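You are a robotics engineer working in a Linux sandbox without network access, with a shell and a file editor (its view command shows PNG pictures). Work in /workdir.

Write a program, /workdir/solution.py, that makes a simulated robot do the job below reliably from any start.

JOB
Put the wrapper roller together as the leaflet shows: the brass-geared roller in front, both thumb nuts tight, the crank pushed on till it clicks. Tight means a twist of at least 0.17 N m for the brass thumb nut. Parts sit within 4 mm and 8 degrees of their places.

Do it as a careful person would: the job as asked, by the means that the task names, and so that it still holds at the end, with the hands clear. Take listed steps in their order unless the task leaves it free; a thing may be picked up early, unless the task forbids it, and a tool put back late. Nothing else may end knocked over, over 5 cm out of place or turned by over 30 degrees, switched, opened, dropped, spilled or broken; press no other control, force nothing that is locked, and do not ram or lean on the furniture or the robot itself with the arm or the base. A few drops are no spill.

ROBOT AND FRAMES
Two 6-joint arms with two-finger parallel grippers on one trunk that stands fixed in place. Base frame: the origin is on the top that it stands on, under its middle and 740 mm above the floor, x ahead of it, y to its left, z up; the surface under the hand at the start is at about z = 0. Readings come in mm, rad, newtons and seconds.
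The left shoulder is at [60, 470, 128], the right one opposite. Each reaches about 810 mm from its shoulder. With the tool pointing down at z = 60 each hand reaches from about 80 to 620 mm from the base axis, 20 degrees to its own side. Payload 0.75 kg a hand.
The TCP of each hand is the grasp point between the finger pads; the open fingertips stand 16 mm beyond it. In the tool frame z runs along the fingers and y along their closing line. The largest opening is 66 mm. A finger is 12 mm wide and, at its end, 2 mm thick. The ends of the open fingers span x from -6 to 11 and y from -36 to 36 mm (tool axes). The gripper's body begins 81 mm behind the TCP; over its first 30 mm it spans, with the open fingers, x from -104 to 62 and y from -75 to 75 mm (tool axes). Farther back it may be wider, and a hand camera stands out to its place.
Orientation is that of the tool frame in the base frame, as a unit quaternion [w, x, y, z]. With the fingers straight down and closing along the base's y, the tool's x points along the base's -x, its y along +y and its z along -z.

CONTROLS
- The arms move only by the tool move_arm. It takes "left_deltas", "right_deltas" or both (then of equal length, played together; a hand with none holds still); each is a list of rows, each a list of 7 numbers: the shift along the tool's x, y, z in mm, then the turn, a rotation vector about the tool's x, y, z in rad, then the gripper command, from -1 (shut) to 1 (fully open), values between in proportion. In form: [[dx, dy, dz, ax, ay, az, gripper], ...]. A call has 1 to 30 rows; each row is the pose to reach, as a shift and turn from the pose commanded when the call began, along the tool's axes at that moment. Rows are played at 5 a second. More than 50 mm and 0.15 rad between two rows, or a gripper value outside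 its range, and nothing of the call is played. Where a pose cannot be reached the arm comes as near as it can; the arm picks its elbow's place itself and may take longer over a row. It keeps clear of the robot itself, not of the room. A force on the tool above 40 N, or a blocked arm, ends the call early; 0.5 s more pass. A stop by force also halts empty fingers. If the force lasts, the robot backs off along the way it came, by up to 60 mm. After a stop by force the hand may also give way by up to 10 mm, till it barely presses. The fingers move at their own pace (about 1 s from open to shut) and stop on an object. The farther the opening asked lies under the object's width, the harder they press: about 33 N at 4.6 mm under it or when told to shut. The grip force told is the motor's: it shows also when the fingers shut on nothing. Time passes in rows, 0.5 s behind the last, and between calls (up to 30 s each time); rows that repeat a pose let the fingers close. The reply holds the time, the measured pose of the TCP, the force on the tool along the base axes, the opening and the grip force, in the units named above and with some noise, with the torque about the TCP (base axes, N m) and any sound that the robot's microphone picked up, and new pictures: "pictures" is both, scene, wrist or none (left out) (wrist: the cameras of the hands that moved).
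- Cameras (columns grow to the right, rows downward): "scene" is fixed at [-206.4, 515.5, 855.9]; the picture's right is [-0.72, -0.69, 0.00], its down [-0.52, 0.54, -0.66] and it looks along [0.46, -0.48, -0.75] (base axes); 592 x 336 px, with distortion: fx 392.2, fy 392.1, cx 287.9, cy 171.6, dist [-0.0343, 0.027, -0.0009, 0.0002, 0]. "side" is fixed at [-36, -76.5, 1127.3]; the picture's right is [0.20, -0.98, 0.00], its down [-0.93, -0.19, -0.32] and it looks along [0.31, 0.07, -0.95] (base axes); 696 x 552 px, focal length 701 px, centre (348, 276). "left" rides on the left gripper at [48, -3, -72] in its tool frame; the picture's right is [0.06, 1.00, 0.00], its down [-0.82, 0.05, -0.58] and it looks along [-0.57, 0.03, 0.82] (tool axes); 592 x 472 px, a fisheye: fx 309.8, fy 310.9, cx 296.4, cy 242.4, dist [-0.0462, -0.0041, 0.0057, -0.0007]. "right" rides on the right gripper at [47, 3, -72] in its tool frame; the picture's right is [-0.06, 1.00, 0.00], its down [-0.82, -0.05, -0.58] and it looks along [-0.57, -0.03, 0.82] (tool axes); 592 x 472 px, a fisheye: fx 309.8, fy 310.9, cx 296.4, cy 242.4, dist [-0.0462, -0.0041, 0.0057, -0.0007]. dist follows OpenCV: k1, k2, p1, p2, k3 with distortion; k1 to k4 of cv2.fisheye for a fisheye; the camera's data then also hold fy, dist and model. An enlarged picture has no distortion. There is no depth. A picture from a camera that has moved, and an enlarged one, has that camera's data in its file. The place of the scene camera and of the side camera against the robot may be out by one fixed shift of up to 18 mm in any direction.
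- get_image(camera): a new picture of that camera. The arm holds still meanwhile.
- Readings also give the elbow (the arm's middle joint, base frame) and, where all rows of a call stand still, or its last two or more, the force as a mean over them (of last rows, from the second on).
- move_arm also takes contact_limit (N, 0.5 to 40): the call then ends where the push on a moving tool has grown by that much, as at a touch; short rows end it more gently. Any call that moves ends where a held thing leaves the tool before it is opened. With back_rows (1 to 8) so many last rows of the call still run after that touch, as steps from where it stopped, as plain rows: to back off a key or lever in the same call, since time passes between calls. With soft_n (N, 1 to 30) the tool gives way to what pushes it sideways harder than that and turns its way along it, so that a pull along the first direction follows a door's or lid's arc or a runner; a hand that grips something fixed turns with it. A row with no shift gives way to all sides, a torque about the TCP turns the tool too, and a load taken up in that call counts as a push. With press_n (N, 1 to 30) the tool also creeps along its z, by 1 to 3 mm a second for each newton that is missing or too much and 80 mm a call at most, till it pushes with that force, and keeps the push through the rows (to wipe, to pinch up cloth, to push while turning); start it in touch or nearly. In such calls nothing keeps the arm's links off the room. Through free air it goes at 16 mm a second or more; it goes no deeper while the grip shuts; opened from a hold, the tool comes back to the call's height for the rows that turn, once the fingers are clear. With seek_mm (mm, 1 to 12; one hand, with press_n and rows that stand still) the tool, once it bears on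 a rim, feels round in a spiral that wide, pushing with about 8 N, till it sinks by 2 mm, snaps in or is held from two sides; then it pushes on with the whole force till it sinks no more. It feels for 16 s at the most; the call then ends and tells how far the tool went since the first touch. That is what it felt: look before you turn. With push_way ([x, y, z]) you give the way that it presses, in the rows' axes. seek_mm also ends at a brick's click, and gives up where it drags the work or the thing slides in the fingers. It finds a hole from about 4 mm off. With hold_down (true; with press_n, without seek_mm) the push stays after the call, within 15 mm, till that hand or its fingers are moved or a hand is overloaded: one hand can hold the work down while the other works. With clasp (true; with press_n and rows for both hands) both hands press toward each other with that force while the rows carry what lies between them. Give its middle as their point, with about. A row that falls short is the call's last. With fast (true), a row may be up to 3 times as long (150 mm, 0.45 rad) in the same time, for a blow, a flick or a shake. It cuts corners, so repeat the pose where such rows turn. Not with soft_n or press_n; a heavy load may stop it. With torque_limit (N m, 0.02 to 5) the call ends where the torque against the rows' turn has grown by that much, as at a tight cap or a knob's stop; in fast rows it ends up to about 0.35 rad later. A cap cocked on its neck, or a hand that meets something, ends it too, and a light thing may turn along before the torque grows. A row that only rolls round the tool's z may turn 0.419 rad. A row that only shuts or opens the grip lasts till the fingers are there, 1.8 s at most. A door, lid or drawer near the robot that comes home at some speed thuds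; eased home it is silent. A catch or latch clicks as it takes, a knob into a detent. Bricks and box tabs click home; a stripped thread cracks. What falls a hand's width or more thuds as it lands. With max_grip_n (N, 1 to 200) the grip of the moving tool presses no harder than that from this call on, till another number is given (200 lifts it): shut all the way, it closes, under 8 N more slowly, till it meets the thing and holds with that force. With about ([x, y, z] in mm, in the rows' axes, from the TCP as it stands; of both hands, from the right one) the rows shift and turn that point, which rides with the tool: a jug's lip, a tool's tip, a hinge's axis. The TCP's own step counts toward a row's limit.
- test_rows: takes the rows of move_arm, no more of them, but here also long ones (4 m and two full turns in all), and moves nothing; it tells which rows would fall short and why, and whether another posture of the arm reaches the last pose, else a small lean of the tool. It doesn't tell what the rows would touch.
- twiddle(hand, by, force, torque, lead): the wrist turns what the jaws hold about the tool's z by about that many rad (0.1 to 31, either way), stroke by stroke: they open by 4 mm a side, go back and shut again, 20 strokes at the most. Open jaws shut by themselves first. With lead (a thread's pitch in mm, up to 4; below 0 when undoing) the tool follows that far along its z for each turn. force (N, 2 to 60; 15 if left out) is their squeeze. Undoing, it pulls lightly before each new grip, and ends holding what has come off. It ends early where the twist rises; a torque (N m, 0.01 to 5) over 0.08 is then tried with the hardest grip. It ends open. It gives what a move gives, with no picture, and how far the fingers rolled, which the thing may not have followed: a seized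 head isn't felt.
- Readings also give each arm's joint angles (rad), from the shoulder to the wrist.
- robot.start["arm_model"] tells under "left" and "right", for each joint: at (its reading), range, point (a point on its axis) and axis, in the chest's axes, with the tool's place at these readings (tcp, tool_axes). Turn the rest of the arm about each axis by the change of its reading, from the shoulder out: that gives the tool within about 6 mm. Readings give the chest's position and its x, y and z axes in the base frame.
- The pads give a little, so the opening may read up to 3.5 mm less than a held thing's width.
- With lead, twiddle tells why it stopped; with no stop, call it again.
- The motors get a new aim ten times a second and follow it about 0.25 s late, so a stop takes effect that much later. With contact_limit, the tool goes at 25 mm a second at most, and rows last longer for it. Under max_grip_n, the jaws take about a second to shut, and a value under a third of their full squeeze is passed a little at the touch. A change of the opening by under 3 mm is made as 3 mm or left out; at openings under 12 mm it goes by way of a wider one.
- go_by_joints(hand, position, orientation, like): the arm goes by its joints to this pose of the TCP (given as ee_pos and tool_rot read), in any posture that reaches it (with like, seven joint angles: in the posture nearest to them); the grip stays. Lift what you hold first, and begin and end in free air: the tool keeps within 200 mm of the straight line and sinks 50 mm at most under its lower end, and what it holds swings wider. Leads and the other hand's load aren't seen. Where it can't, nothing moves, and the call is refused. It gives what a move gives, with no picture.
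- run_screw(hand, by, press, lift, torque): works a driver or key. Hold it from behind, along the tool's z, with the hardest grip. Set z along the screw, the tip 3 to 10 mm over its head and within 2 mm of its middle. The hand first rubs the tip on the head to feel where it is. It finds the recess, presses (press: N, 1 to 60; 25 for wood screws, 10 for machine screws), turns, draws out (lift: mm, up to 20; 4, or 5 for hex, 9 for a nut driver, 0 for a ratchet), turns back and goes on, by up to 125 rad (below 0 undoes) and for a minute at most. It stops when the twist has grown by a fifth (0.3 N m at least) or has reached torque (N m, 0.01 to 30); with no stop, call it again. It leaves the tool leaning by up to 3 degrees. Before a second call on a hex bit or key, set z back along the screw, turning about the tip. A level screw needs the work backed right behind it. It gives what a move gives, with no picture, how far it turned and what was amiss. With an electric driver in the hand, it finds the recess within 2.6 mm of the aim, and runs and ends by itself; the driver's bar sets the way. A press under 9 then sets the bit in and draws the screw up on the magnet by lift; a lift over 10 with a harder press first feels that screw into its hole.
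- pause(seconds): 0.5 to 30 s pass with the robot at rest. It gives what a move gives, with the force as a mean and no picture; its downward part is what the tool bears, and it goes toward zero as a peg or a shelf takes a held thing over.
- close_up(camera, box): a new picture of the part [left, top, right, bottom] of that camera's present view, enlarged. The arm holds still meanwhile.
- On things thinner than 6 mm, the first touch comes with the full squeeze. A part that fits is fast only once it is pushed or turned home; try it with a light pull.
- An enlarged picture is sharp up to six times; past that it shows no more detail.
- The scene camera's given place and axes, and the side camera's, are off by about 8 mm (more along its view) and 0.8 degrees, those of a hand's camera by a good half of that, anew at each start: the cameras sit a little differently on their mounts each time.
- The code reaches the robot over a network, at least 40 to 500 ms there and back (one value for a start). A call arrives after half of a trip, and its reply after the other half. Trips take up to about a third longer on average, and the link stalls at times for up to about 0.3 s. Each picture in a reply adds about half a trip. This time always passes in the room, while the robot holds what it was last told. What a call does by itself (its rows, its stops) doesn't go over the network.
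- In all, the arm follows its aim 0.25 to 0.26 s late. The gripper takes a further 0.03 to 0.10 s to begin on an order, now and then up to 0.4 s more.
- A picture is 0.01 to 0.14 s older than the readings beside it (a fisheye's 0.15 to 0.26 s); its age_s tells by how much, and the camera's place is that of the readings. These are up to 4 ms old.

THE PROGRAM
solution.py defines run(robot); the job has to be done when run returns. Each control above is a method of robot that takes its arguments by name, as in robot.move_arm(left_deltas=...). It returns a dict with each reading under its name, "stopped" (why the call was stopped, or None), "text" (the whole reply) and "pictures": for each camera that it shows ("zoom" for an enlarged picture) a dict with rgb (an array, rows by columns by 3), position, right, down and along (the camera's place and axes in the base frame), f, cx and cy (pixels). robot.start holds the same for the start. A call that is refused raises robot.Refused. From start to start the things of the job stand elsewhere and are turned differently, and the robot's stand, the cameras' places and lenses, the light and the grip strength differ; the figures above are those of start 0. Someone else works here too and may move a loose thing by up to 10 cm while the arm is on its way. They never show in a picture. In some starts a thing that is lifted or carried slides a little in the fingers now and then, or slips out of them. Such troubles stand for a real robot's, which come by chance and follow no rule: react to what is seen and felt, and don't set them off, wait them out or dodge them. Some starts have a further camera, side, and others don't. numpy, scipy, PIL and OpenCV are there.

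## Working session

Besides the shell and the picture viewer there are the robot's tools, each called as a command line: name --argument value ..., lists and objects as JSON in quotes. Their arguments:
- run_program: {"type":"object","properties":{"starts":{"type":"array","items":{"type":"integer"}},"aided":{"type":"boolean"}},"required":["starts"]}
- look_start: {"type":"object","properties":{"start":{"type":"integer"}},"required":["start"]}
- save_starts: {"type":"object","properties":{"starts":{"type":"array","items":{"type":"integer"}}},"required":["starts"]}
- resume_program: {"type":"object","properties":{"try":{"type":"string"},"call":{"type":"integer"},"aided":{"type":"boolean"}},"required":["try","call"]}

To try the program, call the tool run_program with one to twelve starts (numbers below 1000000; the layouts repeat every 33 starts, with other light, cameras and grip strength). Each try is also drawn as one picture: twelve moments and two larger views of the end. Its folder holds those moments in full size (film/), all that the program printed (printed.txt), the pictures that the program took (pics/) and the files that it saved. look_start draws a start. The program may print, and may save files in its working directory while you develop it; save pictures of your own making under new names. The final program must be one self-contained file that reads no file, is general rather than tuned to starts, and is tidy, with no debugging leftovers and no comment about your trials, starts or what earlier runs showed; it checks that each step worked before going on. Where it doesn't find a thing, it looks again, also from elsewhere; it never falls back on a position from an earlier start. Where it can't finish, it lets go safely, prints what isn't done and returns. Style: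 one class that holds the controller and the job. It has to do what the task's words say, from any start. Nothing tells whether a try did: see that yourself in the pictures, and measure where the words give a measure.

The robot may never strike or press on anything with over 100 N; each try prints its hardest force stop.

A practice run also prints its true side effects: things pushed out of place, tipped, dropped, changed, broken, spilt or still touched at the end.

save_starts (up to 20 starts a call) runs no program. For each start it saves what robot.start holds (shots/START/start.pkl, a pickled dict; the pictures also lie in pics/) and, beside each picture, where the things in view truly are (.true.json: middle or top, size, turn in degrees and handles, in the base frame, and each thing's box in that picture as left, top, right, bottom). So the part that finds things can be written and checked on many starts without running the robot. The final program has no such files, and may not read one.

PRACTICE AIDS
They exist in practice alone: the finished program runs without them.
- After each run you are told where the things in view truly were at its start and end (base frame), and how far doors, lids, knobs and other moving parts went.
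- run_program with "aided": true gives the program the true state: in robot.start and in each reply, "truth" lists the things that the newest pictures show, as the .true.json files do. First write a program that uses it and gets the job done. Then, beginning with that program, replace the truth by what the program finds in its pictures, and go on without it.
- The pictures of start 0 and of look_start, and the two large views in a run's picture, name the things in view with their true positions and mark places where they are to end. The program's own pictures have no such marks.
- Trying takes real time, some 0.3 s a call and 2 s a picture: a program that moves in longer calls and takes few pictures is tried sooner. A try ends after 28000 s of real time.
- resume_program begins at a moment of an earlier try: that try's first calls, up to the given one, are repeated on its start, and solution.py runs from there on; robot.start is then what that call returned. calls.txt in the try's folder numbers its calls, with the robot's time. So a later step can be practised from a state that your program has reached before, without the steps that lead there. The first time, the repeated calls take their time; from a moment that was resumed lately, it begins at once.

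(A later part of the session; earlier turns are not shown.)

View /workdir/runs/063_start468/film.png

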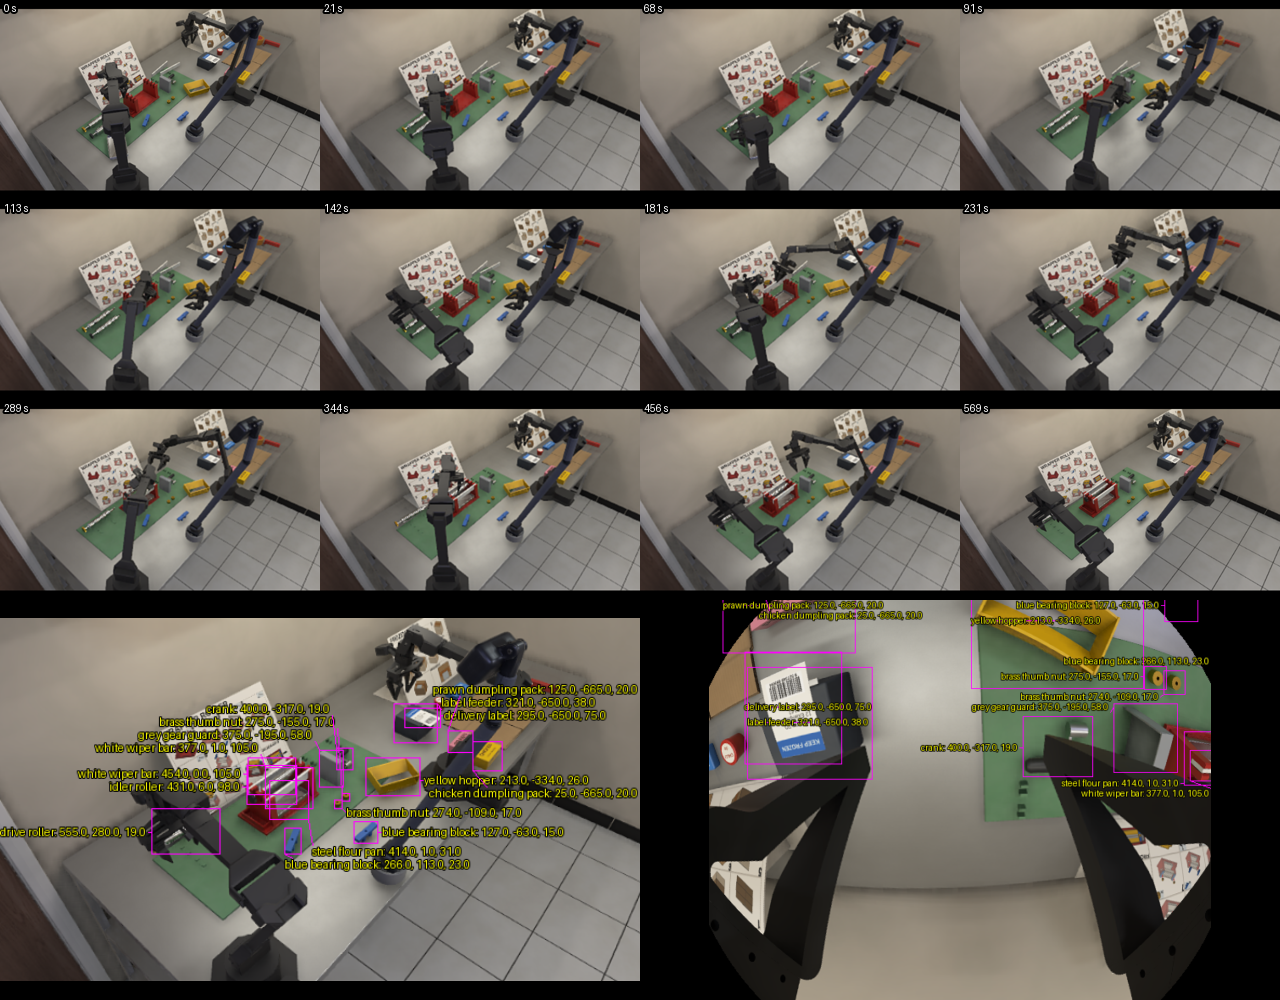

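View /workdir/runs/063_start470/film.png

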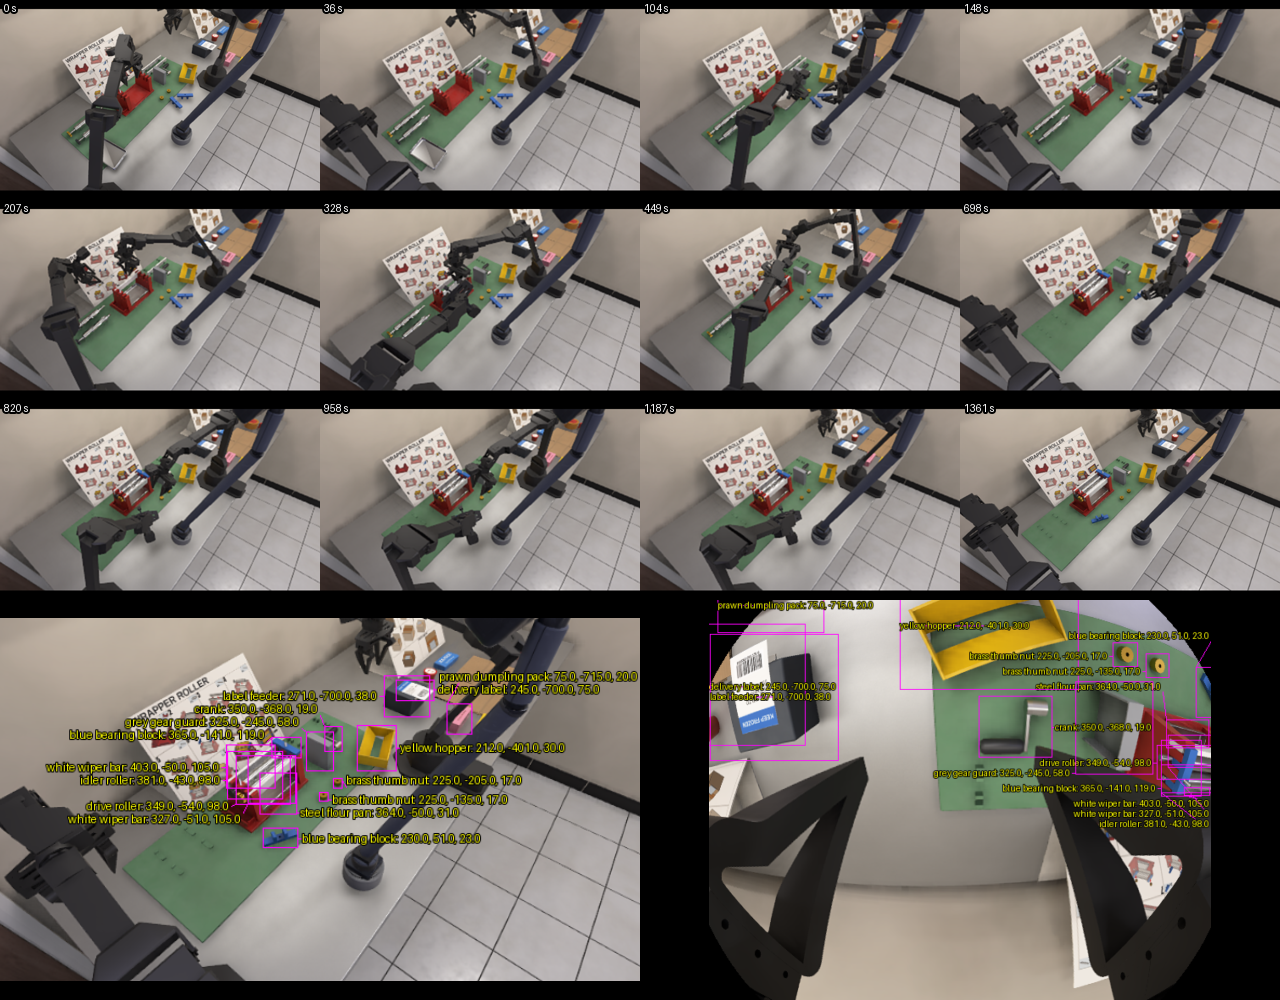

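```bash
cd /workdir && sed -n 1186,1760p solution.py
```

```text
    # ------------------------------------------------------------ looking

    def look(self, *arms):
        """Pictures from these hands, taken once the arms have come to rest."""
        self.note(self.robot.pause(seconds=0.5))
        for arm in arms:
            picture, partner = self.robot.get_image(camera=arm.hand)['pictures'][arm.hand], self.other(arm)
            if arm.mount is None:
                arm.mount = inverse(arm.read) @ camera_in(picture)
            carrier = SimpleNamespace(pose=self.tool(arm), arm=arm, q=arm.q, gap=arm.gap)
            blinds = hand_bodies(self.tool(partner), partner.gap) + link_bodies(partner.hand, partner.q)
            blinds = [(form, inverse(carrier.pose) @ place) for form, place in blinds]
            own = hand_bodies(pose(), arm.gap)[:4] + [(RAIL, pose())]
            arm.view = make_view(picture, carrier, arm.mount, own + blinds)
        return [arm.view for arm in arms]

    def calibrate_camera(self, arm, views):
        """Finds where the camera truly sits on the hand, from the fingers in its pictures."""
        views = [view for view in views if view.carrier.arm is arm]
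        camera, fingers, copies = SimpleNamespace(pose=arm.mount), [], []
        for view in views:
            places = {side: finger_place(side, view.carrier.gap) for side in BOTH}
            shows = [SimpleNamespace(form=FINGER_ENDS[side], pose=places[side]) for side in BOTH]
            roots = [(FINGER_ROOTS[side], inverse(arm.mount) @ places[side]) for side in BOTH]
            changes = dict(carrier=camera, mount=pose(), blinds=roots, shows=shows)
            copies.append(SimpleNamespace(**{**vars(view), **changes}))
            fingers += shows
        as_told = belief(camera, arm.mount, spread((2.3, 2.3, 5), 0.4))
        fit(copies, fingers, [as_told], reaches=(40, 25, 12, 6, 3), spacing=4)
        if np.mean([finger.support for finger in fingers]) < 0.5:
            return False
        arm.mount = camera.pose
        for view in views:
            view.mount = arm.mount
        return True

    @staticmethod
    def carrier_belief(view):
        arm, q = view.carrier.arm, view.carrier.q
        slopes = error_slopes(arm, q)
        return belief(view.carrier, true_tool(arm, q), slopes @ arm.doubt @ slopes.T)

    def study(self, views, things=(), beliefs=(), reaches=(12, 5, 3), learn=True):
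        """Fits pictures to the frame, the board and these things, and corrects the arms' errors by them."""
        before, known = self.frame.pose, [self.carrier_belief(view) for view in views]
        screens = [thing for thing in self.things if not any(thing is one for one in things)]
        screens.append(SimpleNamespace(form=STUDS, pose=self.frame.pose))
        standing = belief(self.frame, before, self.frame.covariance + FRAME_CREEP)
        fit(views, [self.frame, self.board, *things], [*known, standing, *beliefs], reaches, screens)
        self.place_frame(self.frame.pose if self.frame.support > 0.5 else before)
        if learn and (self.frame.support > 0.5 or self.frame.count < 40):
            for prior in known:
                carrier, arm = prior.holder, prior.holder.arm
                gain = arm.doubt @ error_slopes(arm, carrier.q).T @ prior.weight
                arm.error = arm.error + gain @ twist_of(inverse(prior.mean) @ carrier.pose)
                arm.doubt = arm.doubt + gain @ (carrier.covariance - np.linalg.inv(prior.weight)) @ gain.T

    def place_frame(self, place):
        """Notes where the frame stands, with all that is seated in it."""
        self.frame.pose = flat(place)
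        for thing in self.things:
            if thing.seat is not None:
                thing.pose = self.frame.pose @ thing.seat

    def find_frame(self, view):
        """Where a picture shows the frame, and the hand as seen from the frame; None if it doesn't show."""
        known, guesses = self.carrier_belief(view), matches(search_area([view], None, *MIDDLE), STAND, STAND.rests)[:5]
        found = []
        for shift, (_, guess), flip in itertools.product((0, 20, -20), guesses, HALF_TURNS[:2]):
            place = guess @ flip @ pose(Y * shift)
            frame, view.carrier.pose = SimpleNamespace(form=FRAME, pose=place), known.mean
            fit([view], [frame], [known, belief(frame, place, FRAME_LOST)], (20, 10, 5, 3))
            found.append((frame.support, flat(frame.pose), inverse(frame.pose) @ view.carrier.pose))
            if frame.support > 0.85:
                break
        best = max(found, key=lambda one: one[0], default=(0,))
        return best[1:] if best[0] > 0.7 else None

    def check_frame(self):
        """Looks from above whether the frame has been pushed out of its place, and follows it."""
        before, (x, y, _) = self.frame.pose, self.frame.pose[:3, 3]
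        arm = self.arms[int(y < 0)]
        view = self.overlook(arm, (x - 45, y - SIGN[arm.hand] * 90), SIGN[arm.hand] * 55)
        if view is None:
            return
        known, found = self.carrier_belief(view), []
        for shift, angle in [(0 * X, 0), *itertools.product((15 * X, -15 * X, 15 * Y, -15 * Y), (7, -7))]:
            view.carrier.pose = known.mean
            self.place_frame(before @ pose(shift, turn(Z * angle * DEG)))
            beliefs = [known, belief(self.frame, self.frame.pose, FRAME_LOST)]
            fit([view], [self.frame], beliefs, (20, 10, 5, 3), self.things)
            found.append((self.frame.support + 0.1 * (not found), self.frame.pose))
        support, place = max(found, key=lambda one: one[0])
        view.carrier.pose, self.frame.covariance = known.mean, FRAME_DOUBT
        self.place_frame(place if support > 0.5 and apart(place, before, 100) > 4 else before)
        self.study([view])

    def set_gauge(self, views, sightings):
        """Fixes the frame and the board in the robot's axes, from one picture of each hand."""
        place = flat(between(sightings[0][0], sightings[1][0], 0.5))
        self.frame = SimpleNamespace(form=FRAME, pose=place)
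        self.board = SimpleNamespace(form=BOARD, pose=place)
        for view, (_, hand) in zip(views, sightings):
            view.carrier.pose = place @ hand
        beliefs = [belief(self.frame, place, FRAME_DOUBT),
                   belief(self.board, place, spread((5, 5, 0.1), (0.04, 0.04, 1)))]
        fit(views, [self.frame, self.board], beliefs + [self.carrier_belief(view) for view in views])
        self.frame.pose, self.board.pose = flat(self.frame.pose), flat(self.board.pose)
        self.study(views, reaches=(3,))

    def centre_gauge(self):
        """Shifts all that is known so that the shoulders, as the pictures have placed them, are where they belong."""
        left, right = (apply(foot_shift(arm), SHOULDER[arm.hand]) for arm in self.arms)
        middle = flat(pose((left + right) / 2, np.c_[np.cross(unit(left - right), Z), unit(left - right), Z]))
        shift = pose(SHOULDER['left'] * X) @ inverse(middle)
        self.frame.pose, self.board.pose = shift @ self.frame.pose, shift @ self.board.pose
        for arm in self.arms:
            arm.error[FOOT] = twist_of(pose(-SHOULDER[arm.hand]) @ shift @ foot_shift(arm) @ pose(SHOULDER[arm.hand]))

    def fixed_screens(self):
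        return [self.frame, SimpleNamespace(form=LEAFLET, pose=self.board.pose)]

    def lying_guesses(self, area, sort):
        """Likely poses of a part on the bare table or board."""
        occupied = [(thing.sort.bulk, thing.pose) for thing in self.things] + [(STAND.bulk, self.frame.pose), *FIXTURES]
        return (match for match in matches(area, sort, sort.rests) if not overlaps(sort.bulk, match[1], occupied))

    def propped_guesses(self, area, sort):
        """Likely poses of a part on top of other things or against them."""
        props, known = [body for body in self.obstacles() if body[0] is not BOARD], []
        for score, place in matches(area, sort, propped(sort)):
            if all(apart(place, other) > 12 for other in known) and -7 < clearance([(sort.form, place)], props) < 7:
                known.append(place)
                yield score, place

    def candidate(self, views, sort, place, is_propped=False, instead_of=None):
        """A part fitted from a guess to the best of these pictures, with its merit."""
        thing = SimpleNamespace(sort=sort, form=sort.form, pose=place, seat=None, tight=False, propped=is_propped)
        screens = [self.frame] + [other for other in self.things if other is not instead_of]
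        views = sorted(views, key=lambda view: -len(visible_edges(view, thing, screens, 4).index))[:4]
        for reaches in ((8, 5), (5, 3)):
            means, doubt = self.expected(thing)
            refit(views, thing, screens, means, doubt, reaches=reaches, spacing=3)
        edges = (0.7 * thing.support + 0.3 * thing.detail) * thing.count / (thing.count + 8)
        thing.merit = edges ** 1.5 * tint_share(views, thing, screens) ** 0.3 * (0.9 if is_propped else 1)
        return thing

    def sort_out_nut(self, views, nut):
        """A nut looks much the same however it lies, so every way is tried."""
        if not nut.propped:
            options = [self.candidate(views, NUT, place, instead_of=nut)
                       for place in [nut.pose, *tumbled(NUT, nut.pose)]]
            nut.pose = max(options, key=lambda option: option.merit * (1.1 if option is options[0] else 1)).pose

    def expected(self, thing):
        """The poses that a part that isn't held may have near the one it is thought to have, and their covariance."""
        if thing.propped or lowest(thing.form, thing.pose) > BOARD_TOP + 4:
            return [thing.pose], spread(3, 5)
        return resting(thing.sort, thing.pose, self.board)

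    def search(self, area, sort, count, anyhow):
        """Up to count parts of a sort that the area's pictures show; with anyhow, also those that don't lie flat."""
        guesses = [(*guess, False) for guess in itertools.islice(self.lying_guesses(area, sort), 3 + 2 * count)]
        guesses += [(*guess, True) for guess in itertools.islice(self.propped_guesses(area, sort), 10 * anyhow)]
        found, taken = [], []
        for (score, place, is_propped), twin in itertools.product(guesses, sort.twins):
            found.append(self.candidate(area.views, sort, place @ twin, is_propped))
            found[-1].merit *= score ** 0.3
        for thing in sorted(found, key=lambda one: -one.merit):
            if (thing.merit > 0.3 and clearance([(sort.form, thing.pose)], self.obstacles()) > -6
                    and not overlaps(sort.bulk, thing.pose, [(sort.bulk, other.pose) for other in taken])):
                taken.append(thing)
        return taken[:count]

    def overlook(self, arm, target, heading, distance=340.0):
        """A picture steeply down on a point, which lies on the table if it has no height; None out of reach."""
        tools = (aimed(pointing(heading + turned, lean), np.r_[target, 0][:3], distance)
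                 for lean, turned in itertools.product((-15, 0, 12), (0, 40, -40)))
        q = next((q for q in map(functools.partial(readings_for, arm), tools) if q is not None), None)
        if q is None:
            return None
        self.park(self.other(arm))
        arm.opening = WIDEST
        self.travel(arm, q)
        return self.look(arm)[0]

    def survey(self, turned=0):
        """Pictures of the whole table from both hands, those of the middle first."""
        views = {arm.hand: [self.overlook(arm, (x, -SIGN[arm.hand] * y), -SIGN[arm.hand] * (heading + turned))
                            for (x, y), heading in SURVEY] for arm in self.arms}
        return [view for pair in zip(*views.values()) for view in pair if view]

    def first_sight(self):
        """Pictures of the table by which the cameras are placed on the hands, and what the first two show of the frame.

        Where that fails, the hands look again from other sides."""
        for turned in (0, 25, -25):
            views = self.survey(turned)
            if all(self.calibrate_camera(arm, views) for arm in self.arms):
                sightings = [self.find_frame(view) for view in views[:2]]
                if None not in sightings:
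                    return views, sightings
        raise LookupError('the frame was not found')

    def get_bearings(self):
        """Places the frame and the board among the arms, and finds the parts."""
        views, sightings = self.first_sight()
        self.set_gauge(views[:2], sightings)
        for view in views[2:]:
            view.carrier.pose = self.carrier_belief(view).mean
            self.study([view], reaches=(25, 12, 5, 3))
        self.centre_gauge()
        for view in views:
            view.carrier.pose = self.carrier_belief(view).mean
            self.study([view], reaches=(5, 3), learn=False)
        self.take_stock(views, TABLE)

    def take_stock(self, views, bounds, lost=None):
        """Searches the pictures for all parts not yet known; a lost sort may have fallen anyhow, even into a seat."""
        area = search_area(views, self.board, *bounds, self.fixed_screens() + self.things)
        for sort in SEARCH_ORDER:
            missing = len(sort.seats) - sum(thing.sort is sort for thing in self.things)
            for thing in self.search(area, sort, missing, sort is lost) if missing else ():
                if sort is NUT and lost is NUT:
                    self.sort_out_nut(views, thing)
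                if any(seated(sort, self.frame.pose @ target.seat, thing.pose) for target in self.seat_targets(sort)):
                    thing.seat = inverse(self.frame.pose) @ thing.pose
                self.things.append(thing)

    # ------------------------------------------------------------ choosing a hand, a hold and a way

    def access(self, arm, hold, place, route, obstacles, play):
        """The cost of having a part in this hold at place, coming or going by route, and the opening to use there.

        play lists by how much the fingers might open, the best first."""
        tool = place @ hold.tool
        stops = [tool @ pose(-Z * BACK * share) for share in (0, 0.4, 1)] + [moved(tool, shift) for shift in route]
        postures = [readings_for(arm, stop) for stop in stops]
        if any(q is None for q in postures):
            return np.inf, None
        beside_links = [body for body in obstacles if body is not own_foot(arm.hand)]
        if clearance(link_bodies(arm.hand, postures[0]), beside_links) < 10:
            return np.inf, None
        cost = max(strain(q) for q in postures) + 2.5 * sum(apart(tool, miss) < 14 for miss in arm.misses)
        cost += (36 - clearance([(PALM, forward(arm.hand, postures[0])[0])], [own_foot(arm.hand)], 36)) / 3
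        cost += 2 * (4 - clearance([(PALM, tool)], obstacles, 4))
        best = np.inf, None
        for rank, extra in enumerate(play):
            opening, room = min(hold.width + extra, WIDEST), 5.0
            for k, stop in enumerate(stops):
                bodies = hand_bodies(stop, opening if k < 3 else hold.width)
< truncated lines 253-311 >
....5 else None
                options += [] if q is None else [(cost + strain(q), arm, hold)]
            options.sort(key=lambda option: option[0])
            if options or not go_on:
                leads_on = functools.cache(functools.partial(can_take, place, options[:3]))
                cost = sum(option[0] for option in options[:1]) + (30 - room) / 10
                targets.append(SimpleNamespace(seat=None, place=place, route=np.array([20 * Z]), drop=0,
                                               leads_on=leads_on, cost=cost))
        return sorted(targets, key=lambda target: target.cost)

    def choose(self, thing, targets, obstacles):
        """The best hand and hold for taking a part to one of the targets; None if there is none."""
        best, limit = None, np.inf
        for hold, arm in itertools.product(sorted(thing.sort.holds, key=lambda one: one.cost), self.arms):
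            if hold.cost >= limit:
                break
            cost, opening = self.access(arm, hold, thing.pose, [LIFT * Z], obstacles, (24, 16, 10))
            leave = self.delivery(arm, hold, targets, obstacles, limit - hold.cost - cost) if opening else None
            if leave:
                limit = hold.cost + cost + leave.cost
                best = SimpleNamespace(arm=arm, hold=hold, opening=opening, leave=leave, cost=limit)
        return best

    def plan(self, thing, choose, may_mount=True):
        """What choose makes of a part's seats, or, if that is too awkward, of the places from which it can go on,
        or else of any free place."""
        obstacles = self.obstacles([thing])
        direct = choose(self.seat_targets(thing.sort), obstacles) if may_mount else None
        if direct and direct.cost < 10:
            return direct
        options = [option for option in (direct, choose(self.spot_targets(thing, obstacles), obstacles)) if option]
        if not options:
            return choose(self.spot_targets(thing, obstacles, False), obstacles)
        return min(options, key=lambda option: option.cost - 2 * (option is direct))

    # ------------------------------------------------------------ watching a part

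    def refit(self, views, thing, starts, doubt, **options):
        screens = [self.frame] + [other for other in self.things if other is not thing]
        refit(views, thing, screens, starts, doubt, **options)

    def sort_out_bar(self, views, bar, expected, span=120):
        """Only its ends tell where a bar is lengthwise: it is slid to where they show best, near an expected pose."""
        place, found = bar.pose @ pose(Y * (inverse(bar.pose) @ expected)[1, 3]), []
        for shift in range(-24, 25, 3):
            self.refit(views, bar, [place @ pose(Y * shift)], spread((0.3, 1.5, 0.3), 0.1), reaches=(4, 3), spacing=2)
            found.append((bar.ends - abs(shift) / span, bar.pose))
        self.refit(views, bar, [max(found, key=lambda one: one[0])[1]], spread(0.3, 0.1), reaches=(3,), spacing=2)

    def inspect(self, thing, arms):
        """Looks at a part that isn't in a hand; False if it isn't about where it was thought to be.

        Less of its outline has to show where it was missed before and a search has found it all the same."""
        views, before, centre = self.look(*arms), thing.pose, apply(thing.pose, thing.form.centre)
        enough = 0.3 if any(np.linalg.norm(centre - place) < 10 for place in self.missed) else 0.5
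        self.study(views, learn=False)
        means, doubt = self.expected(thing)
        self.refit(views, thing, [moved(mean, 6 * way) for way in (0 * X, X, -X, Y, -Y) for mean in means], doubt)
        if thing.sort is NUT:
            self.sort_out_nut(views, thing)
        if thing.sort is BAR:
            self.sort_out_bar(views, thing, before)
        means, doubt = self.expected(thing)
        self.refit(views, thing, means, doubt, reaches=(5, 3))
        self.study(views, [thing], [belief(thing, thing.pose, doubt)], (5, 3))
        if thing.support < enough:
            thing.pose = before
            self.missed.append(centre)
        return thing.support >= enough

    def check_hold(self, arm, watched=False):
        """Looks how the part sits in the fingers and where the hand is, with the other hand too if that watches."""
        views = self.look(arm, self.other(arm)) if watched else self.look(arm)
        hand, thing, to_part = views[0].carrier, arm.held, adjoint(inverse(arm.hold))
        self.check_grip(arm)
        doubt = to_part @ HOLD_DOUBT @ to_part.T
        thing.pose = hand.pose @ arm.hold
        self.study(views, learn=False)
        self.refit(views, thing, [hand.pose @ step(slide) @ arm.hold for slide in SLIDES], doubt)
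        if thing.sort is BAR:
            self.sort_out_bar(views, thing, hand.pose @ arm.hold)
        self.study(views, [thing], [belief(thing, arm.hold, doubt, hand)], (5, 3))
        if thing.support > 0.4:
            arm.hold = inverse(hand.pose) @ thing.pose

    def post_lookout(self, arm, tools):
        """Sends the other hand to where it best sees the held part at the last of these poses; False if it can't."""
        partner, form, place = self.other(arm), arm.held.form, tools[-1] @ arm.hold
        busy = [body for tool in tools
                for body in self.bodies(arm, tool, WIDEST) + link_bodies(arm.hand, nearest_readings(arm, tool))]
        screens = [SimpleNamespace(form=one, pose=there)
                   for one, there in self.obstacles() + hand_bodies(tools[-1], arm.gap)]
        part, centre = SimpleNamespace(form=form, pose=place), apply(place, form.centre)
        x, y, _ = centre - SHOULDER[partner.hand]
        scale, options = np.repeat((1, form.radius), 3), []
        partner.opening = WIDEST
        stances = itertools.product((0, 25, -25, 50, -50), (25, 45, 65), (0, 140, -140), (260, 320, 380))
        for turned, lean, roll, distance in stances:
            tool = aimed(pointing(np.arctan2(y, x) / DEG + turned, lean, roll), centre, distance)
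            q = readings_for(partner, tool)
            if q is None or self.room_for(partner, q, self.obstacles()) < 19:
                continue
            if clearance(hand_bodies(tool, WIDEST) + link_bodies(partner.hand, q), busy, 45) < 45:
                continue
            view = SimpleNamespace(**{**vars(partner.view), 'carrier': SimpleNamespace(pose=tool),
                                      'blinds': hand_bodies(pose(), WIDEST)[:4]})
            edges = visible_edges(view, part, screens, 5)
            slopes = edge_slopes(edges, part) / scale
            if form.colour == 'pale':
                slopes[np.isinf(hit_distance(view, edges.rays, [self.frame, self.board], blinds=False))] *= 0.15
            doubt = np.trace(np.linalg.inv(slopes[edges.free].T @ slopes[edges.free] + np.eye(6)))
            options.append((doubt + (strain(q) + abs(roll) / 300) / 10, q))
        if options:
            self.travel(partner, min(options, key=lambda option: option[0])[1])
        return bool(options)

    def forget(self, thing):
        """Strikes a part off what is known; the search for it begins where it last was."""
        self.things = [other for other in self.things if other is not thing]
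        self.last_place = apply(thing.pose, thing.form.centre)

    def look_round(self, arm, point):
        """Two pictures of the table round a point, from different sides, as far as they are in reach."""
        x, y = point - SHOULDER[arm.hand][:2]
        views = [self.overlook(arm, point, np.arctan2(y, x) / DEG + turned) for turned in (-35, 35)]
        return [view for view in views if view]

    def locate(self, sort):
        """Looks for a part of a sort that isn't known: with one hand and then both where it last was, then all over."""
        rounds = [(functools.partial(self.survey, turned), TABLE) for turned in (0, 25, -25)]
        if self.last_place is not None:
            middle, self.last_place = self.last_place[:2], None
            rounds[:0] = [(functools.partial(self.look_round, arm, middle), (middle - 190, middle + 190))
                          for arm in self.arms[::1 if middle[1] > 0 else -1]]
        views, known = [], sum(thing.sort is sort for thing in self.things)
        for take_pictures, bounds in rounds:
            new = take_pictures()
            for view in new:
                self.study([view], reaches=(20, 10, 5, 3))
            views = new + views[:2]
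            if new:
                self.take_stock(views, bounds, sort)
            if sum(thing.sort is sort for thing in self.things) > known:
                return
        raise LookupError(f'no {sort.name} was found')

    # ------------------------------------------------------------ handling a part

    def hover(self, arm, tool, thing):
        """The farthest of some poses behind a tool pose that is in reach and clear."""
        obstacles = self.obstacles([thing])
        for back in (55, 42):
            q = readings_for(arm, tool @ pose(-Z * back))
            if q is not None and self.room_for(arm, q, obstacles) > 8:
                return tool @ pose(-Z * back)
        return tool @ pose(-Z * BACK)

    def take(self, thing):
        """Picks a part up, unless a close look shows it so far off that it needs a new plan."""
        thing.origin = thing.pose
        plan = self.plan(thing, functools.partial(self.choose, thing))
        if plan is None:
            self.forget(thing)
            raise RuntimeError(f'no hand can take the {thing.sort.name}')
        arm, hold = plan.arm, plan.hold
        self.park(self.other(arm))
        arm.opening = plan.opening
        self.travel(arm, self.reach(arm, self.hover(arm, thing.pose @ hold.tool, thing)))
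        if not self.inspect(thing, [arm]):
            self.forget(thing)
            raise RuntimeError(f'the {thing.sort.name} is not where it was')
        if apart(thing.origin, thing.pose) > 7:
            return
        tool = thing.pose @ hold.tool
        self.settle(arm, tool @ pose(-Z * 24), tool[:3, 2], 1.3)
        arm.misses.append(tool)
        if self.advance(arm, tool, np.inf, 13, 6) > 4:
            self.forget(thing)
            raise RuntimeError(f'the fingers did not get round the {thing.sort.name}')
        self.set_fingers(arm, 0)
        if abs(arm.gap - hold.width + 1) > 5 or arm.gap < 0.7:
            self.set_fingers(arm, plan.opening)
            self.forget(thing)
            raise RuntimeError(f'the fingers did not shut on the {thing.sort.name}')
        reached = inverse(arm.misses.pop()) @ self.tool(arm)
        arm.held, arm.grasp, arm.tries, thing.propped, self.clicked = thing, hold, 0, False, False
        arm.hold = inverse(hold.tool @ step(twist_of(reached) * (1, 0, 1, 0, 1, 0)))
        self.line(arm, moved(tool, LIFT * Z), 0.3, learn=0.7)
        self.check_grip(arm)

    @staticmethod
    def check_grip(arm):
        if arm.held and arm.gap < 0.7:
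            raise RuntimeError(f'the {arm.held.sort.name} has left the fingers')

    def tool_for(self, arm, target, offset):
        """The tool's pose with the part that it holds at an offset from a target."""
        place = target.place if target.seat is None else self.frame.pose @ target.seat @ arm.held.sort.poise
        return moved(place, offset) @ inverse(arm.hold)

    def align(self, arm, target, offset, way, watched):
        """Brings the held part to an offset from a target, by sight."""
        form = arm.held.form
        for _ in range(3):
            self.check_hold(arm, watched)
            tool, points = self.tool_for(arm, target, offset), apply(arm.hold, 0.7 * box(*zip(form.low, form.high)))
            far = apart(self.tool(arm), tool)
            off = self.settle(arm, tool, way, 2.0 if target.seat is None else arm.held.sort.slack, points)
            if far < 4:
                break
        if off > 4:
            raise RuntimeError(f'the {arm.held.sort.name} could not be brought in line')

    def advance(self, arm, tool, enough, stride=5.0, lag=7.5, ease=False):
        """Goes on in short steps, keeping what the hand holds on its line, till it is at a pose or stays behind by lag.

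        Where it is held up more than enough mm short of there, it feels about sideways; with ease, it backs off for
        that and tries farther out. Tells how far short it ends."""
        start, point = true_tool(arm, arm.goal), apply(arm.hold, arm.held.form.centre) if arm.held else np.zeros(3)
        length, way = np.linalg.norm(tool[:3, 3] - start[:3, 3]), unit(tool[:3, 3] - start[:3, 3])
        sideways, feeling = along_z(tool[:3, 3], way)[:3, :2], list(FEELING)
        gone, trim, aside = 0.0, np.zeros(2), np.zeros(2)
        while True:
            short = (tool[:3, 3] - self.tool(arm)[:3, 3]) @ way
            held_up = short - (length - gone) > lag
            if short < 1 or held_up and (short < enough or not feeling):
                return short
            due = apply(between(start, tool, min(gone / length, 1)), point)
            miss = (apply(self.tool(arm), point) - due) @ sideways - aside
            if np.linalg.norm(miss) > 5.5:
                raise RuntimeError(f'the {arm.hand} hand was pushed aside')
            trim = np.clip(trim - 0.5 * miss * (np.linalg.norm(miss) > 0.4), -3, 3)
            if held_up and ease:
                gone, trim, aside = max(length - short - 4, 0), 0 * trim, 1.7 * feeling.pop()
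            elif held_up:
                aside = feeling.pop(0)
            else:
                gone += np.clip(short - 0.5, 1.5, stride)
            shift = way * max(gone - length, 0) + sideways @ (trim + aside)
            self.line(arm, moved(between(start, tool, min(gone / length, 1)), shift))
            self.check_grip(arm)

    def centre_bar(self, arm, seat):
        """Slides a held bar that stands in its slots to their middle, which its ends show best at a known height."""
        views, bar = self.look(self.other(arm)), arm.held
        self.study(views, learn=False)
        bar.pose = place = self.frame.pose @ seat
        self.sort_out_bar(views, bar, place, 400)
        off = (inverse(place) @ bar.pose)[1, 3]
        if bar.ends > 0.35 and 1 < abs(off) < 12:
            self.line(arm, moved(self.tool(arm), Z - off * place[:3, 1]), 0.3)

    def shake_down(self, arm, pan, tool):
        """Nudges the pan to and fro with loosened fingers, then downhill for as long as it is seen to sit on a rail.

        That is told by a point far below it, at which its shift, its lean and its rise add up."""
        self.set_fingers(arm, arm.grasp.width + 8)
        ways = BOTH
        for nudge in NUDGES:
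            for way in (*ways, 0):
                self.line(arm, moved(tool, way * nudge * self.frame.pose[:3, 0]), 0.3)
            views = self.look(*self.arms)
            self.study(views, learn=False)
            seat = self.frame.pose @ PAN.seats[0]
            self.refit(views, pan, [seat], spread(3, 4))
```

```bash
cd /workdir && cat tools/mont.py | head -40; ls runs/063_start468/pics | grep png | tail -24 | tr '\n' ' '; echo; sed -n 1436,1490p solution.py; sed -n 618,805p solution.py
```

```text
import sys,cv2,numpy as np
def montage(files,out,cols=2,scale=1.0):
    ims=[cv2.imread(f) if isinstance(f,str) else f for f in files]
    ims=[cv2.resize(i,None,fx=scale,fy=scale,interpolation=cv2.INTER_AREA if scale<1 else cv2.INTER_CUBIC) for i in ims]
    h=max(i.shape[0] for i in ims); w=max(i.shape[1] for i in ims)
    rows=(len(ims)+cols-1)//cols
    M=np.zeros((rows*h,cols*w,3),np.uint8)
    for k,i in enumerate(ims):
        r,c=divmod(k,cols); M[r*h:r*h+i.shape[0],c*w:c*w+i.shape[1]]=i
        if isinstance(files[k],str): cv2.putText(M,'/'.join(files[k].split('/')[-3::2])[-28:],(c*w+3,r*h+12),0,0.4,(0,255,255),1)
    cv2.imwrite(out,M)
if __name__=='__main__':
    montage(sys.argv[4:],sys.argv[1],int(sys.argv[2]),float(sys.argv[3]))
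275_left.png 278_left.png 281_left.png 284_left.png 288_right.png 292_right.png 295_right.png 298_right.png 303_left.png 306_left.png 309_left.png 312_left.png 316_right.png 320_right.png 323_right.png 326_right.png 331_left.png 334_left.png 337_left.png 340_left.png 344_right.png 348_right.png 351_right.png 354_right.png 
            for k, stop in enumerate(stops):
                bodies = hand_bodies(stop, opening if k < 3 else hold.width)
                room = min(clearance(bodies, obstacles, room), *(lowest(*body) for body in bodies))
                if room < -2:
                    break
            else:
                cramped = (5 - room) ** 2 / 12 + 5 * max(0, 0.4 - room)
                best = min(best, (cost + 0.4 * rank + cramped, opening), key=lambda one: one[0])
                if room > 3:
                    break
        return best

    def seat_targets(self, sort):
        """The free seats of a sort, in every way round that the part can sit there."""
        taken = [thing.seat[:3, 3] for thing in self.things if thing.seat is not None]
        route = sort.route @ self.frame.pose[:3, :3].T
        return [SimpleNamespace(seat=seat @ flip, place=self.frame.pose @ seat @ flip @ sort.poise, route=route,
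                                drop=sort.drop, cost=rank / 2 + sort.swing * np.linalg.norm(turn_of(flip[:3, :3])),
                                leads_on=lambda: True)
                for rank, seat in enumerate(sort.seats) for flip in sort.turns
                if all(np.linalg.norm(seat[:3, 3] - other) > 12 for other in taken)]

    def delivery(self, arm, hold, targets, obstacles, limit=np.inf):
        """The cheapest way to leave a part held so at one of the targets; None if none is cheaper than limit."""
        best = None
        for target in (target for target in targets if target.seat is None or hold.cost < INTERIM):
            way = -unit(target.route[-1])
            for drop in range(0, target.drop + 1, 3):
                if target.cost + drop / 12 >= limit:
                    break
                cost, opening = self.access(arm, hold, moved(target.place, -way * drop), target.route + way * drop,
                                            obstacles, (14, 8, 5))
                if cost + target.cost + drop / 12 < limit and target.leads_on():
                    limit = cost + target.cost + drop / 12
                    best = SimpleNamespace(target=target, drop=drop, opening=opening, cost=limit)
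        return best

    def spot_targets(self, thing, obstacles, go_on=True):
        """Free places for a part before the frame or beside where it lay; with go_on, those from which a hand could
        take it on to a seat."""
        def can_take(place, options):
            return not go_on or any(self.access(arm, hold, place, [LIFT * Z], obstacles, (24, 16))[0] < 3
                                    for _, arm, hold in options)

        sort, seats, targets = thing.sort, self.seat_targets(thing.sort) * go_on, []
        onward = [(arm, hold, self.delivery(arm, hold, seats, obstacles)) for arm in self.arms for hold in sort.holds]
        onward = [(arm, hold, hold.cost + leave.cost) for arm, hold, leave in onward if leave]
        others = [body for body in obstacles if body[0] is not BOARD]
        places = [self.board.pose @ pose((x, y, 0), turn(Z * yaw * DEG)) @ rest
                  for (x, y), rest, yaw in itertools.product(SPOTS, sort.rests, range(0, 360, 30))]
        places += [resting(sort, moved(thing.origin, 35 * way), self.board)[0][0] for way in (X, -X, Y, -Y)]
        for place in places:
            under = ground(self.board, apply(place, sort.form.corners))
            place = moved(place, Z * (under.max() - lowest(sort.form, place)))
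            room = clearance([(sort.bulk, place)], others, 30)

# ---------------------------------------------------------------- searching the table for a part

CELL, LEVEL, BEARINGS = 2.5, 4.0, 8


def ground(board, points, margin=0):
    """Height of the table or the board under points, as if the board were larger by margin."""
    inside = apply(inverse(board.pose), points)[..., :2]
    return BOARD_TOP * np.all((inside > BOARD.low[:2] - margin) & (inside < BOARD.high[:2] + margin), axis=-1)


def free_range(view, screens):
    """For every fourth pixel of a fisheye picture, how far one sees before the hand or a screen is in the way."""
    rows, columns = view.rgb.shape[:2]
    x, y = np.meshgrid((np.arange(0, columns, 4) + 0.5 - view.cx) / view.f,
                       (np.arange(0, rows, 4) + 0.5 - view.cy) / view.fy)
    angles = np.linspace(0, 1.55, 60)
    radius = np.hypot(x, y) + 1e-9
    angle = np.interp(radius, angles * np.polyval([*view.dist[3::-1], 1], angles ** 2), angles)
    rays = np.dstack([x * np.sin(angle) / radius, y * np.sin(angle) / radius, np.cos(angle)]).reshape(-1, 3)
    distance = hit_distance(view, rays @ camera_of(view)[:3, :3].T, screens).reshape(x.shape)
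    return cv2.erode(np.minimum(distance, 2000).astype(np.float32), np.ones((3, 3)))


def search_area(views, board, low, high, screens=()):
    """A grid on the table that the pictures get laid onto, level by level."""
    xs, ys = np.arange(low[0], high[0], CELL), np.arange(low[1], high[1], CELL)
    grid = np.stack(np.meshgrid(xs, ys, 0.0, indexing='ij'), -1)[:, :, 0]
    grid[..., 2] = BOARD_TOP if board is None else cv2.blur(ground(board, grid), (17, 17))
    return SimpleNamespace(views=views, ranges=[free_range(view, screens) for view in views], grid=grid, layers={})


def layer(area, level):
    """Maps of one level over the grid: edges by their bearing, and colours; means over the pictures that see there."""
    if level not in area.layers:
        maps, total = {}, np.full(area.grid.shape[:2], 0.03, np.float32)
        for view, free in zip(area.views, area.ranges):
            points = area.grid + Z * level * LEVEL
            local = apply(inverse(camera_of(view)), points)
            spots, distance = pixels(view, local), np.linalg.norm(local, axis=-1)
            steep = (camera_of(view)[2, 3] - points[..., 2]) / distance
            seen = in_picture(view, spots, 4) & (distance < sample(free, spots / 4))
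            weight = (seen * ramp(steep, 0.5, 0.9) * (300 / np.maximum(distance, 200)) ** 2).astype(np.float32)
            flat = sample(view.soft, spots)
            grey = flat.mean(axis=2, keepdims=True)
            channels = np.dstack([grey, 1.7 * (flat - grey)])
            dx, dy = (cv2.Sobel(channels, cv2.CV_32F, *order) / 4 for order in ((0, 1), (1, 0)))
            cosine, sine = np.sum(dx * dx - dy * dy, axis=2), np.sum(2 * dx * dy, axis=2)
            energy = np.hypot(cosine, sine) + 1e-6
            strength = ramp(np.sqrt(energy) / (2.5 + 0.04 * grey[..., 0]), 0.7, 3.5)
            for k in range(BEARINGS):
                agree = (cosine * np.cos(2 * np.pi * k / BEARINGS) + sine * np.sin(2 * np.pi * k / BEARINGS)) / energy
                maps[k] = maps.get(k, 0.01) + weight * (strength * np.maximum(agree, 0) ** 3).astype(np.float32)
            for colour in ('red', 'blue', 'yellow', 'pale', 'grey'):
                maps[colour] = maps.get(colour, 0.01) + weight * likeness(colour, flat)
            total += weight
        area.layers[level] = {key: np.pad((value / total * 250).astype(np.uint8), 70) for key, value in maps.items()}
    return area.layers[level]


def template(sort, rest):
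    """What shows of a resting part from above: points on its upper edges with their bearings, and points by colour."""
    above = make_view(dict(rgb=np.zeros((400, 400, 3)), f=3000, cx=200, cy=200),
                      SimpleNamespace(pose=pose(3000 * Z, turn(np.pi * X))))
    edges = visible_edges(above, SimpleNamespace(form=sort.form, pose=rest), [], sort.form.radius / 12 + 2)
    upper = np.maximum(sort.form.one[edges.index] @ rest[2, :3], sort.form.two[edges.index] @ rest[2, :3]) > 0.05
    upper &= np.abs(sort.form.along[edges.index] @ rest[2, :3]) < 0.9
    lines = np.c_[apply(rest, sort.form.points[edges.index]), np.arctan2(edges.across[:, 1], edges.across[:, 0])][upper]
    corners = apply(rest, sort.form.corners)
    targets = np.random.default_rng(0).uniform(corners.min(axis=0), corners.max(axis=0), (1500, 3))
    eye = apply(inverse(rest), 3000 * Z)
    rays = unit(apply(inverse(rest), targets) - eye)
    distance = first_hit(sort.form, eye, rays)
    hits = eye + rays[np.isfinite(distance)] * (distance[np.isfinite(distance), None] + 0.1)
    heights = hits @ sort.form.planes[:, :3].T + sort.form.planes[:, 3]
    solid = np.maximum.reduceat(heights, sort.form.starts, axis=1).argmin(axis=1)
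    tint = np.array(sort.tints, object)[solid]
    return lines, {colour: hits[tint == colour][:24] for colour in set(tint) if colour}


def propped(sort):
    """The poses over level ground that a part may have when it lies on other things or leans against them."""
    found = []
    for rest in sort.rests:
        found += [moved(rest, Z * height) for height in range(8, 136, 8)]
        for axis, extent in zip((Y, X), np.ptp(apply(rest, sort.form.corners), axis=0)):
            stride = min(24 / extent, 0.3)
            for angle, sign in itertools.product(np.arange(stride, 1, stride), BOTH):
                leaning = pose(axes=turn(axis * sign * angle)) @ rest
                found.append(moved(leaning, -Z * lowest(sort.form, leaning)))
    return found


def matches(area, sort, rests):
    """Where a part, shifted and turned from one of rests, suits the maps best, as (score, pose) pairs."""
    rows, columns = area.grid.shape[:2]

    def mean_at(points, keys):
        total = np.zeros((rows, columns), np.uint16)
        for (x, y, z), key in zip(points, keys):
            i, j = 70 + round(x / CELL), 70 + round(y / CELL)
            total += layer(area, round(z / LEVEL))[key][i:i + rows, j:j + columns]
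        return total.astype(np.float32) / (250 * len(points))

    found = []
    for rest in rests:
        lines, tints = template(sort, rest)
        repeats = sum(abs((rest @ flip @ inverse(rest))[2, 2] - 1) < 1e-6 for flip in sort.alike)
        span = 2 * np.pi / repeats
        yaws = np.linspace(0, span, int(np.ceil(span * np.hypot(lines[:, 0], lines[:, 1]).max() / 5)), endpoint=False)
        best, best_yaw = np.zeros((rows, columns), np.float32), np.zeros((rows, columns))
        for yaw in yaws:
            bearings = np.round((lines[:, 3] + yaw) * BEARINGS / np.pi).astype(int) % BEARINGS
            score = mean_at(lines[:, :3] @ turn(Z * yaw).T, bearings)
            for colour, points in tints.items():
                score *= np.sqrt(mean_at(apply(pose(axes=turn(Z * yaw)) @ rest, points), [colour] * len(points)))
            best_yaw[score > best] = yaw
            best = np.maximum(best, score)
        peaks = np.argwhere((best == cv2.dilate(best, np.ones((9, 9)))) & (best > 0.2))
        found += [(best[i, j], pose(area.grid[i, j], turn(Z * best_yaw[i, j])) @ rest) for i, j in peaks]
    return sorted(found, key=lambda match: -match[0])[:400]


def resting(sort, place, board):
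    """The one or two ways in which a part comes to rest near place, the more level first, and their covariance."""
    centre = apply(place, sort.form.centre)
    ups = np.array([(rest @ flip)[2, :3] for rest in sort.rests for flip in sort.alike]) @ place[:3, :3].T
    up, found = ups[ups[:, 2].argmax()], {}
    for margin in (-3, 3):
        axes = turn(unit(np.cross(up, Z)) * np.arccos(min(up[2], 1))) @ place[:3, :3]
        for _ in range(3):
            points = (sort.feet - sort.form.centre) @ axes.T
            height, a, b = linprog(X, -np.c_[np.ones(len(points)), points[:, :2]],
                                   points[:, 2] - ground(board, points + centre, margin),
                                   bounds=[(0, None), (-0.15, 0.15), (-0.15, 0.15)]).x
            axes = turn((b, -a, 0)) @ axes
        found[round(height)] = pose((*centre[:2], height), axes) @ pose(-sort.form.centre)
    to_part = adjoint(inverse(place) @ pose(centre))
    doubt = to_part @ spread((4, 4, 0.8), (1.2, 1.2, 6)) @ to_part.T
    return sorted(found.values(), key=lambda one: -(one @ inverse(place))[2, :3] @ up), doubt


def tumbled(sort, place):
    """A round part's other ways of lying at the same spot."""
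    level = (rest for rest in sort.rests if abs(rest[2, :3] @ sort.spin) < 0.5)
    rests = sort.rests + [flip @ rest for rest in level for flip in turns_about(Z, range(24, 360, 24))]
    floor = apply(place, sort.form.centre) * (1, 1, 0) + Z * lowest(sort.form, place)
    return [moved(rest, floor - apply(rest, sort.form.centre) * (1, 1, 0)) for rest in rests]


def overlaps(form, place, others):
    """Whether, seen from above, the inner part of a convex shape covers that of one of the others."""
    for other, there in others:
        for (one, here), (two, where) in itertools.permutations([(form, place), (other, there)]):
            inner = np.vstack([(one.corners - one.centre) * share for share in (0, 0.35, 0.7)])
            points = apply(here, one.centre + inner)
            points[:, 2] = min(apply(where, two.centre)[2], apply(here, one.centre)[2] + 15)
            if depth_in(two, apply(inverse(where), points)).max() > 1:
                return True
    return False


def tint_share(views, thing, screens=()):
    """How well the pictures show a part's colours where its upper side is thought to be."""
    centred = moved(thing.pose, -thing.pose[:3, 3])
    shares = []
    for colour, points in template(thing.sort, centred)[1].items():
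        points, votes = apply(thing.pose, points), [np.array([0.5])]
        for view in views:
            local = apply(inverse(camera_of(view)), points)
            spots = pixels(view, local)
            reach = hit_distance(view, unit(local) @ camera_of(view)[:3, :3].T, [thing, *screens])
            seen = in_picture(view, spots) & (reach > np.linalg.norm(local, axis=1) - 1.5)
            votes.append(likeness(colour, sample(view.soft, spots[None])[0])[seen])
        shares.append(np.concatenate(votes).mean())
    return min(shares, default=1.0)


# ---------------------------------------------------------------- the arms

HANDS = ('left', 'right')
SIGN = {'left': -1, 'right': 1}
SHOULDER = {'left': np.array([60, 470, 128.0]), 'right': np.array([60, -470, 128.0])}
UPPER_ARM, CRANK_ANGLE, FOREARM, WRIST = 305.9, 0.196, 300.0, 199.7
# Plans keep the joints between JOINT_LOW and JOINT_HIGH; corrections on the way may use up to JOINT_STOPS.
JOINT_LOW = np.array([-2.8, -1.7, 0.47, -2.5, 0.3, -2.9])
JOINT_HIGH = np.array([2.8, 1.12, 2.95, 2.5, 2.08, 2.9])
```

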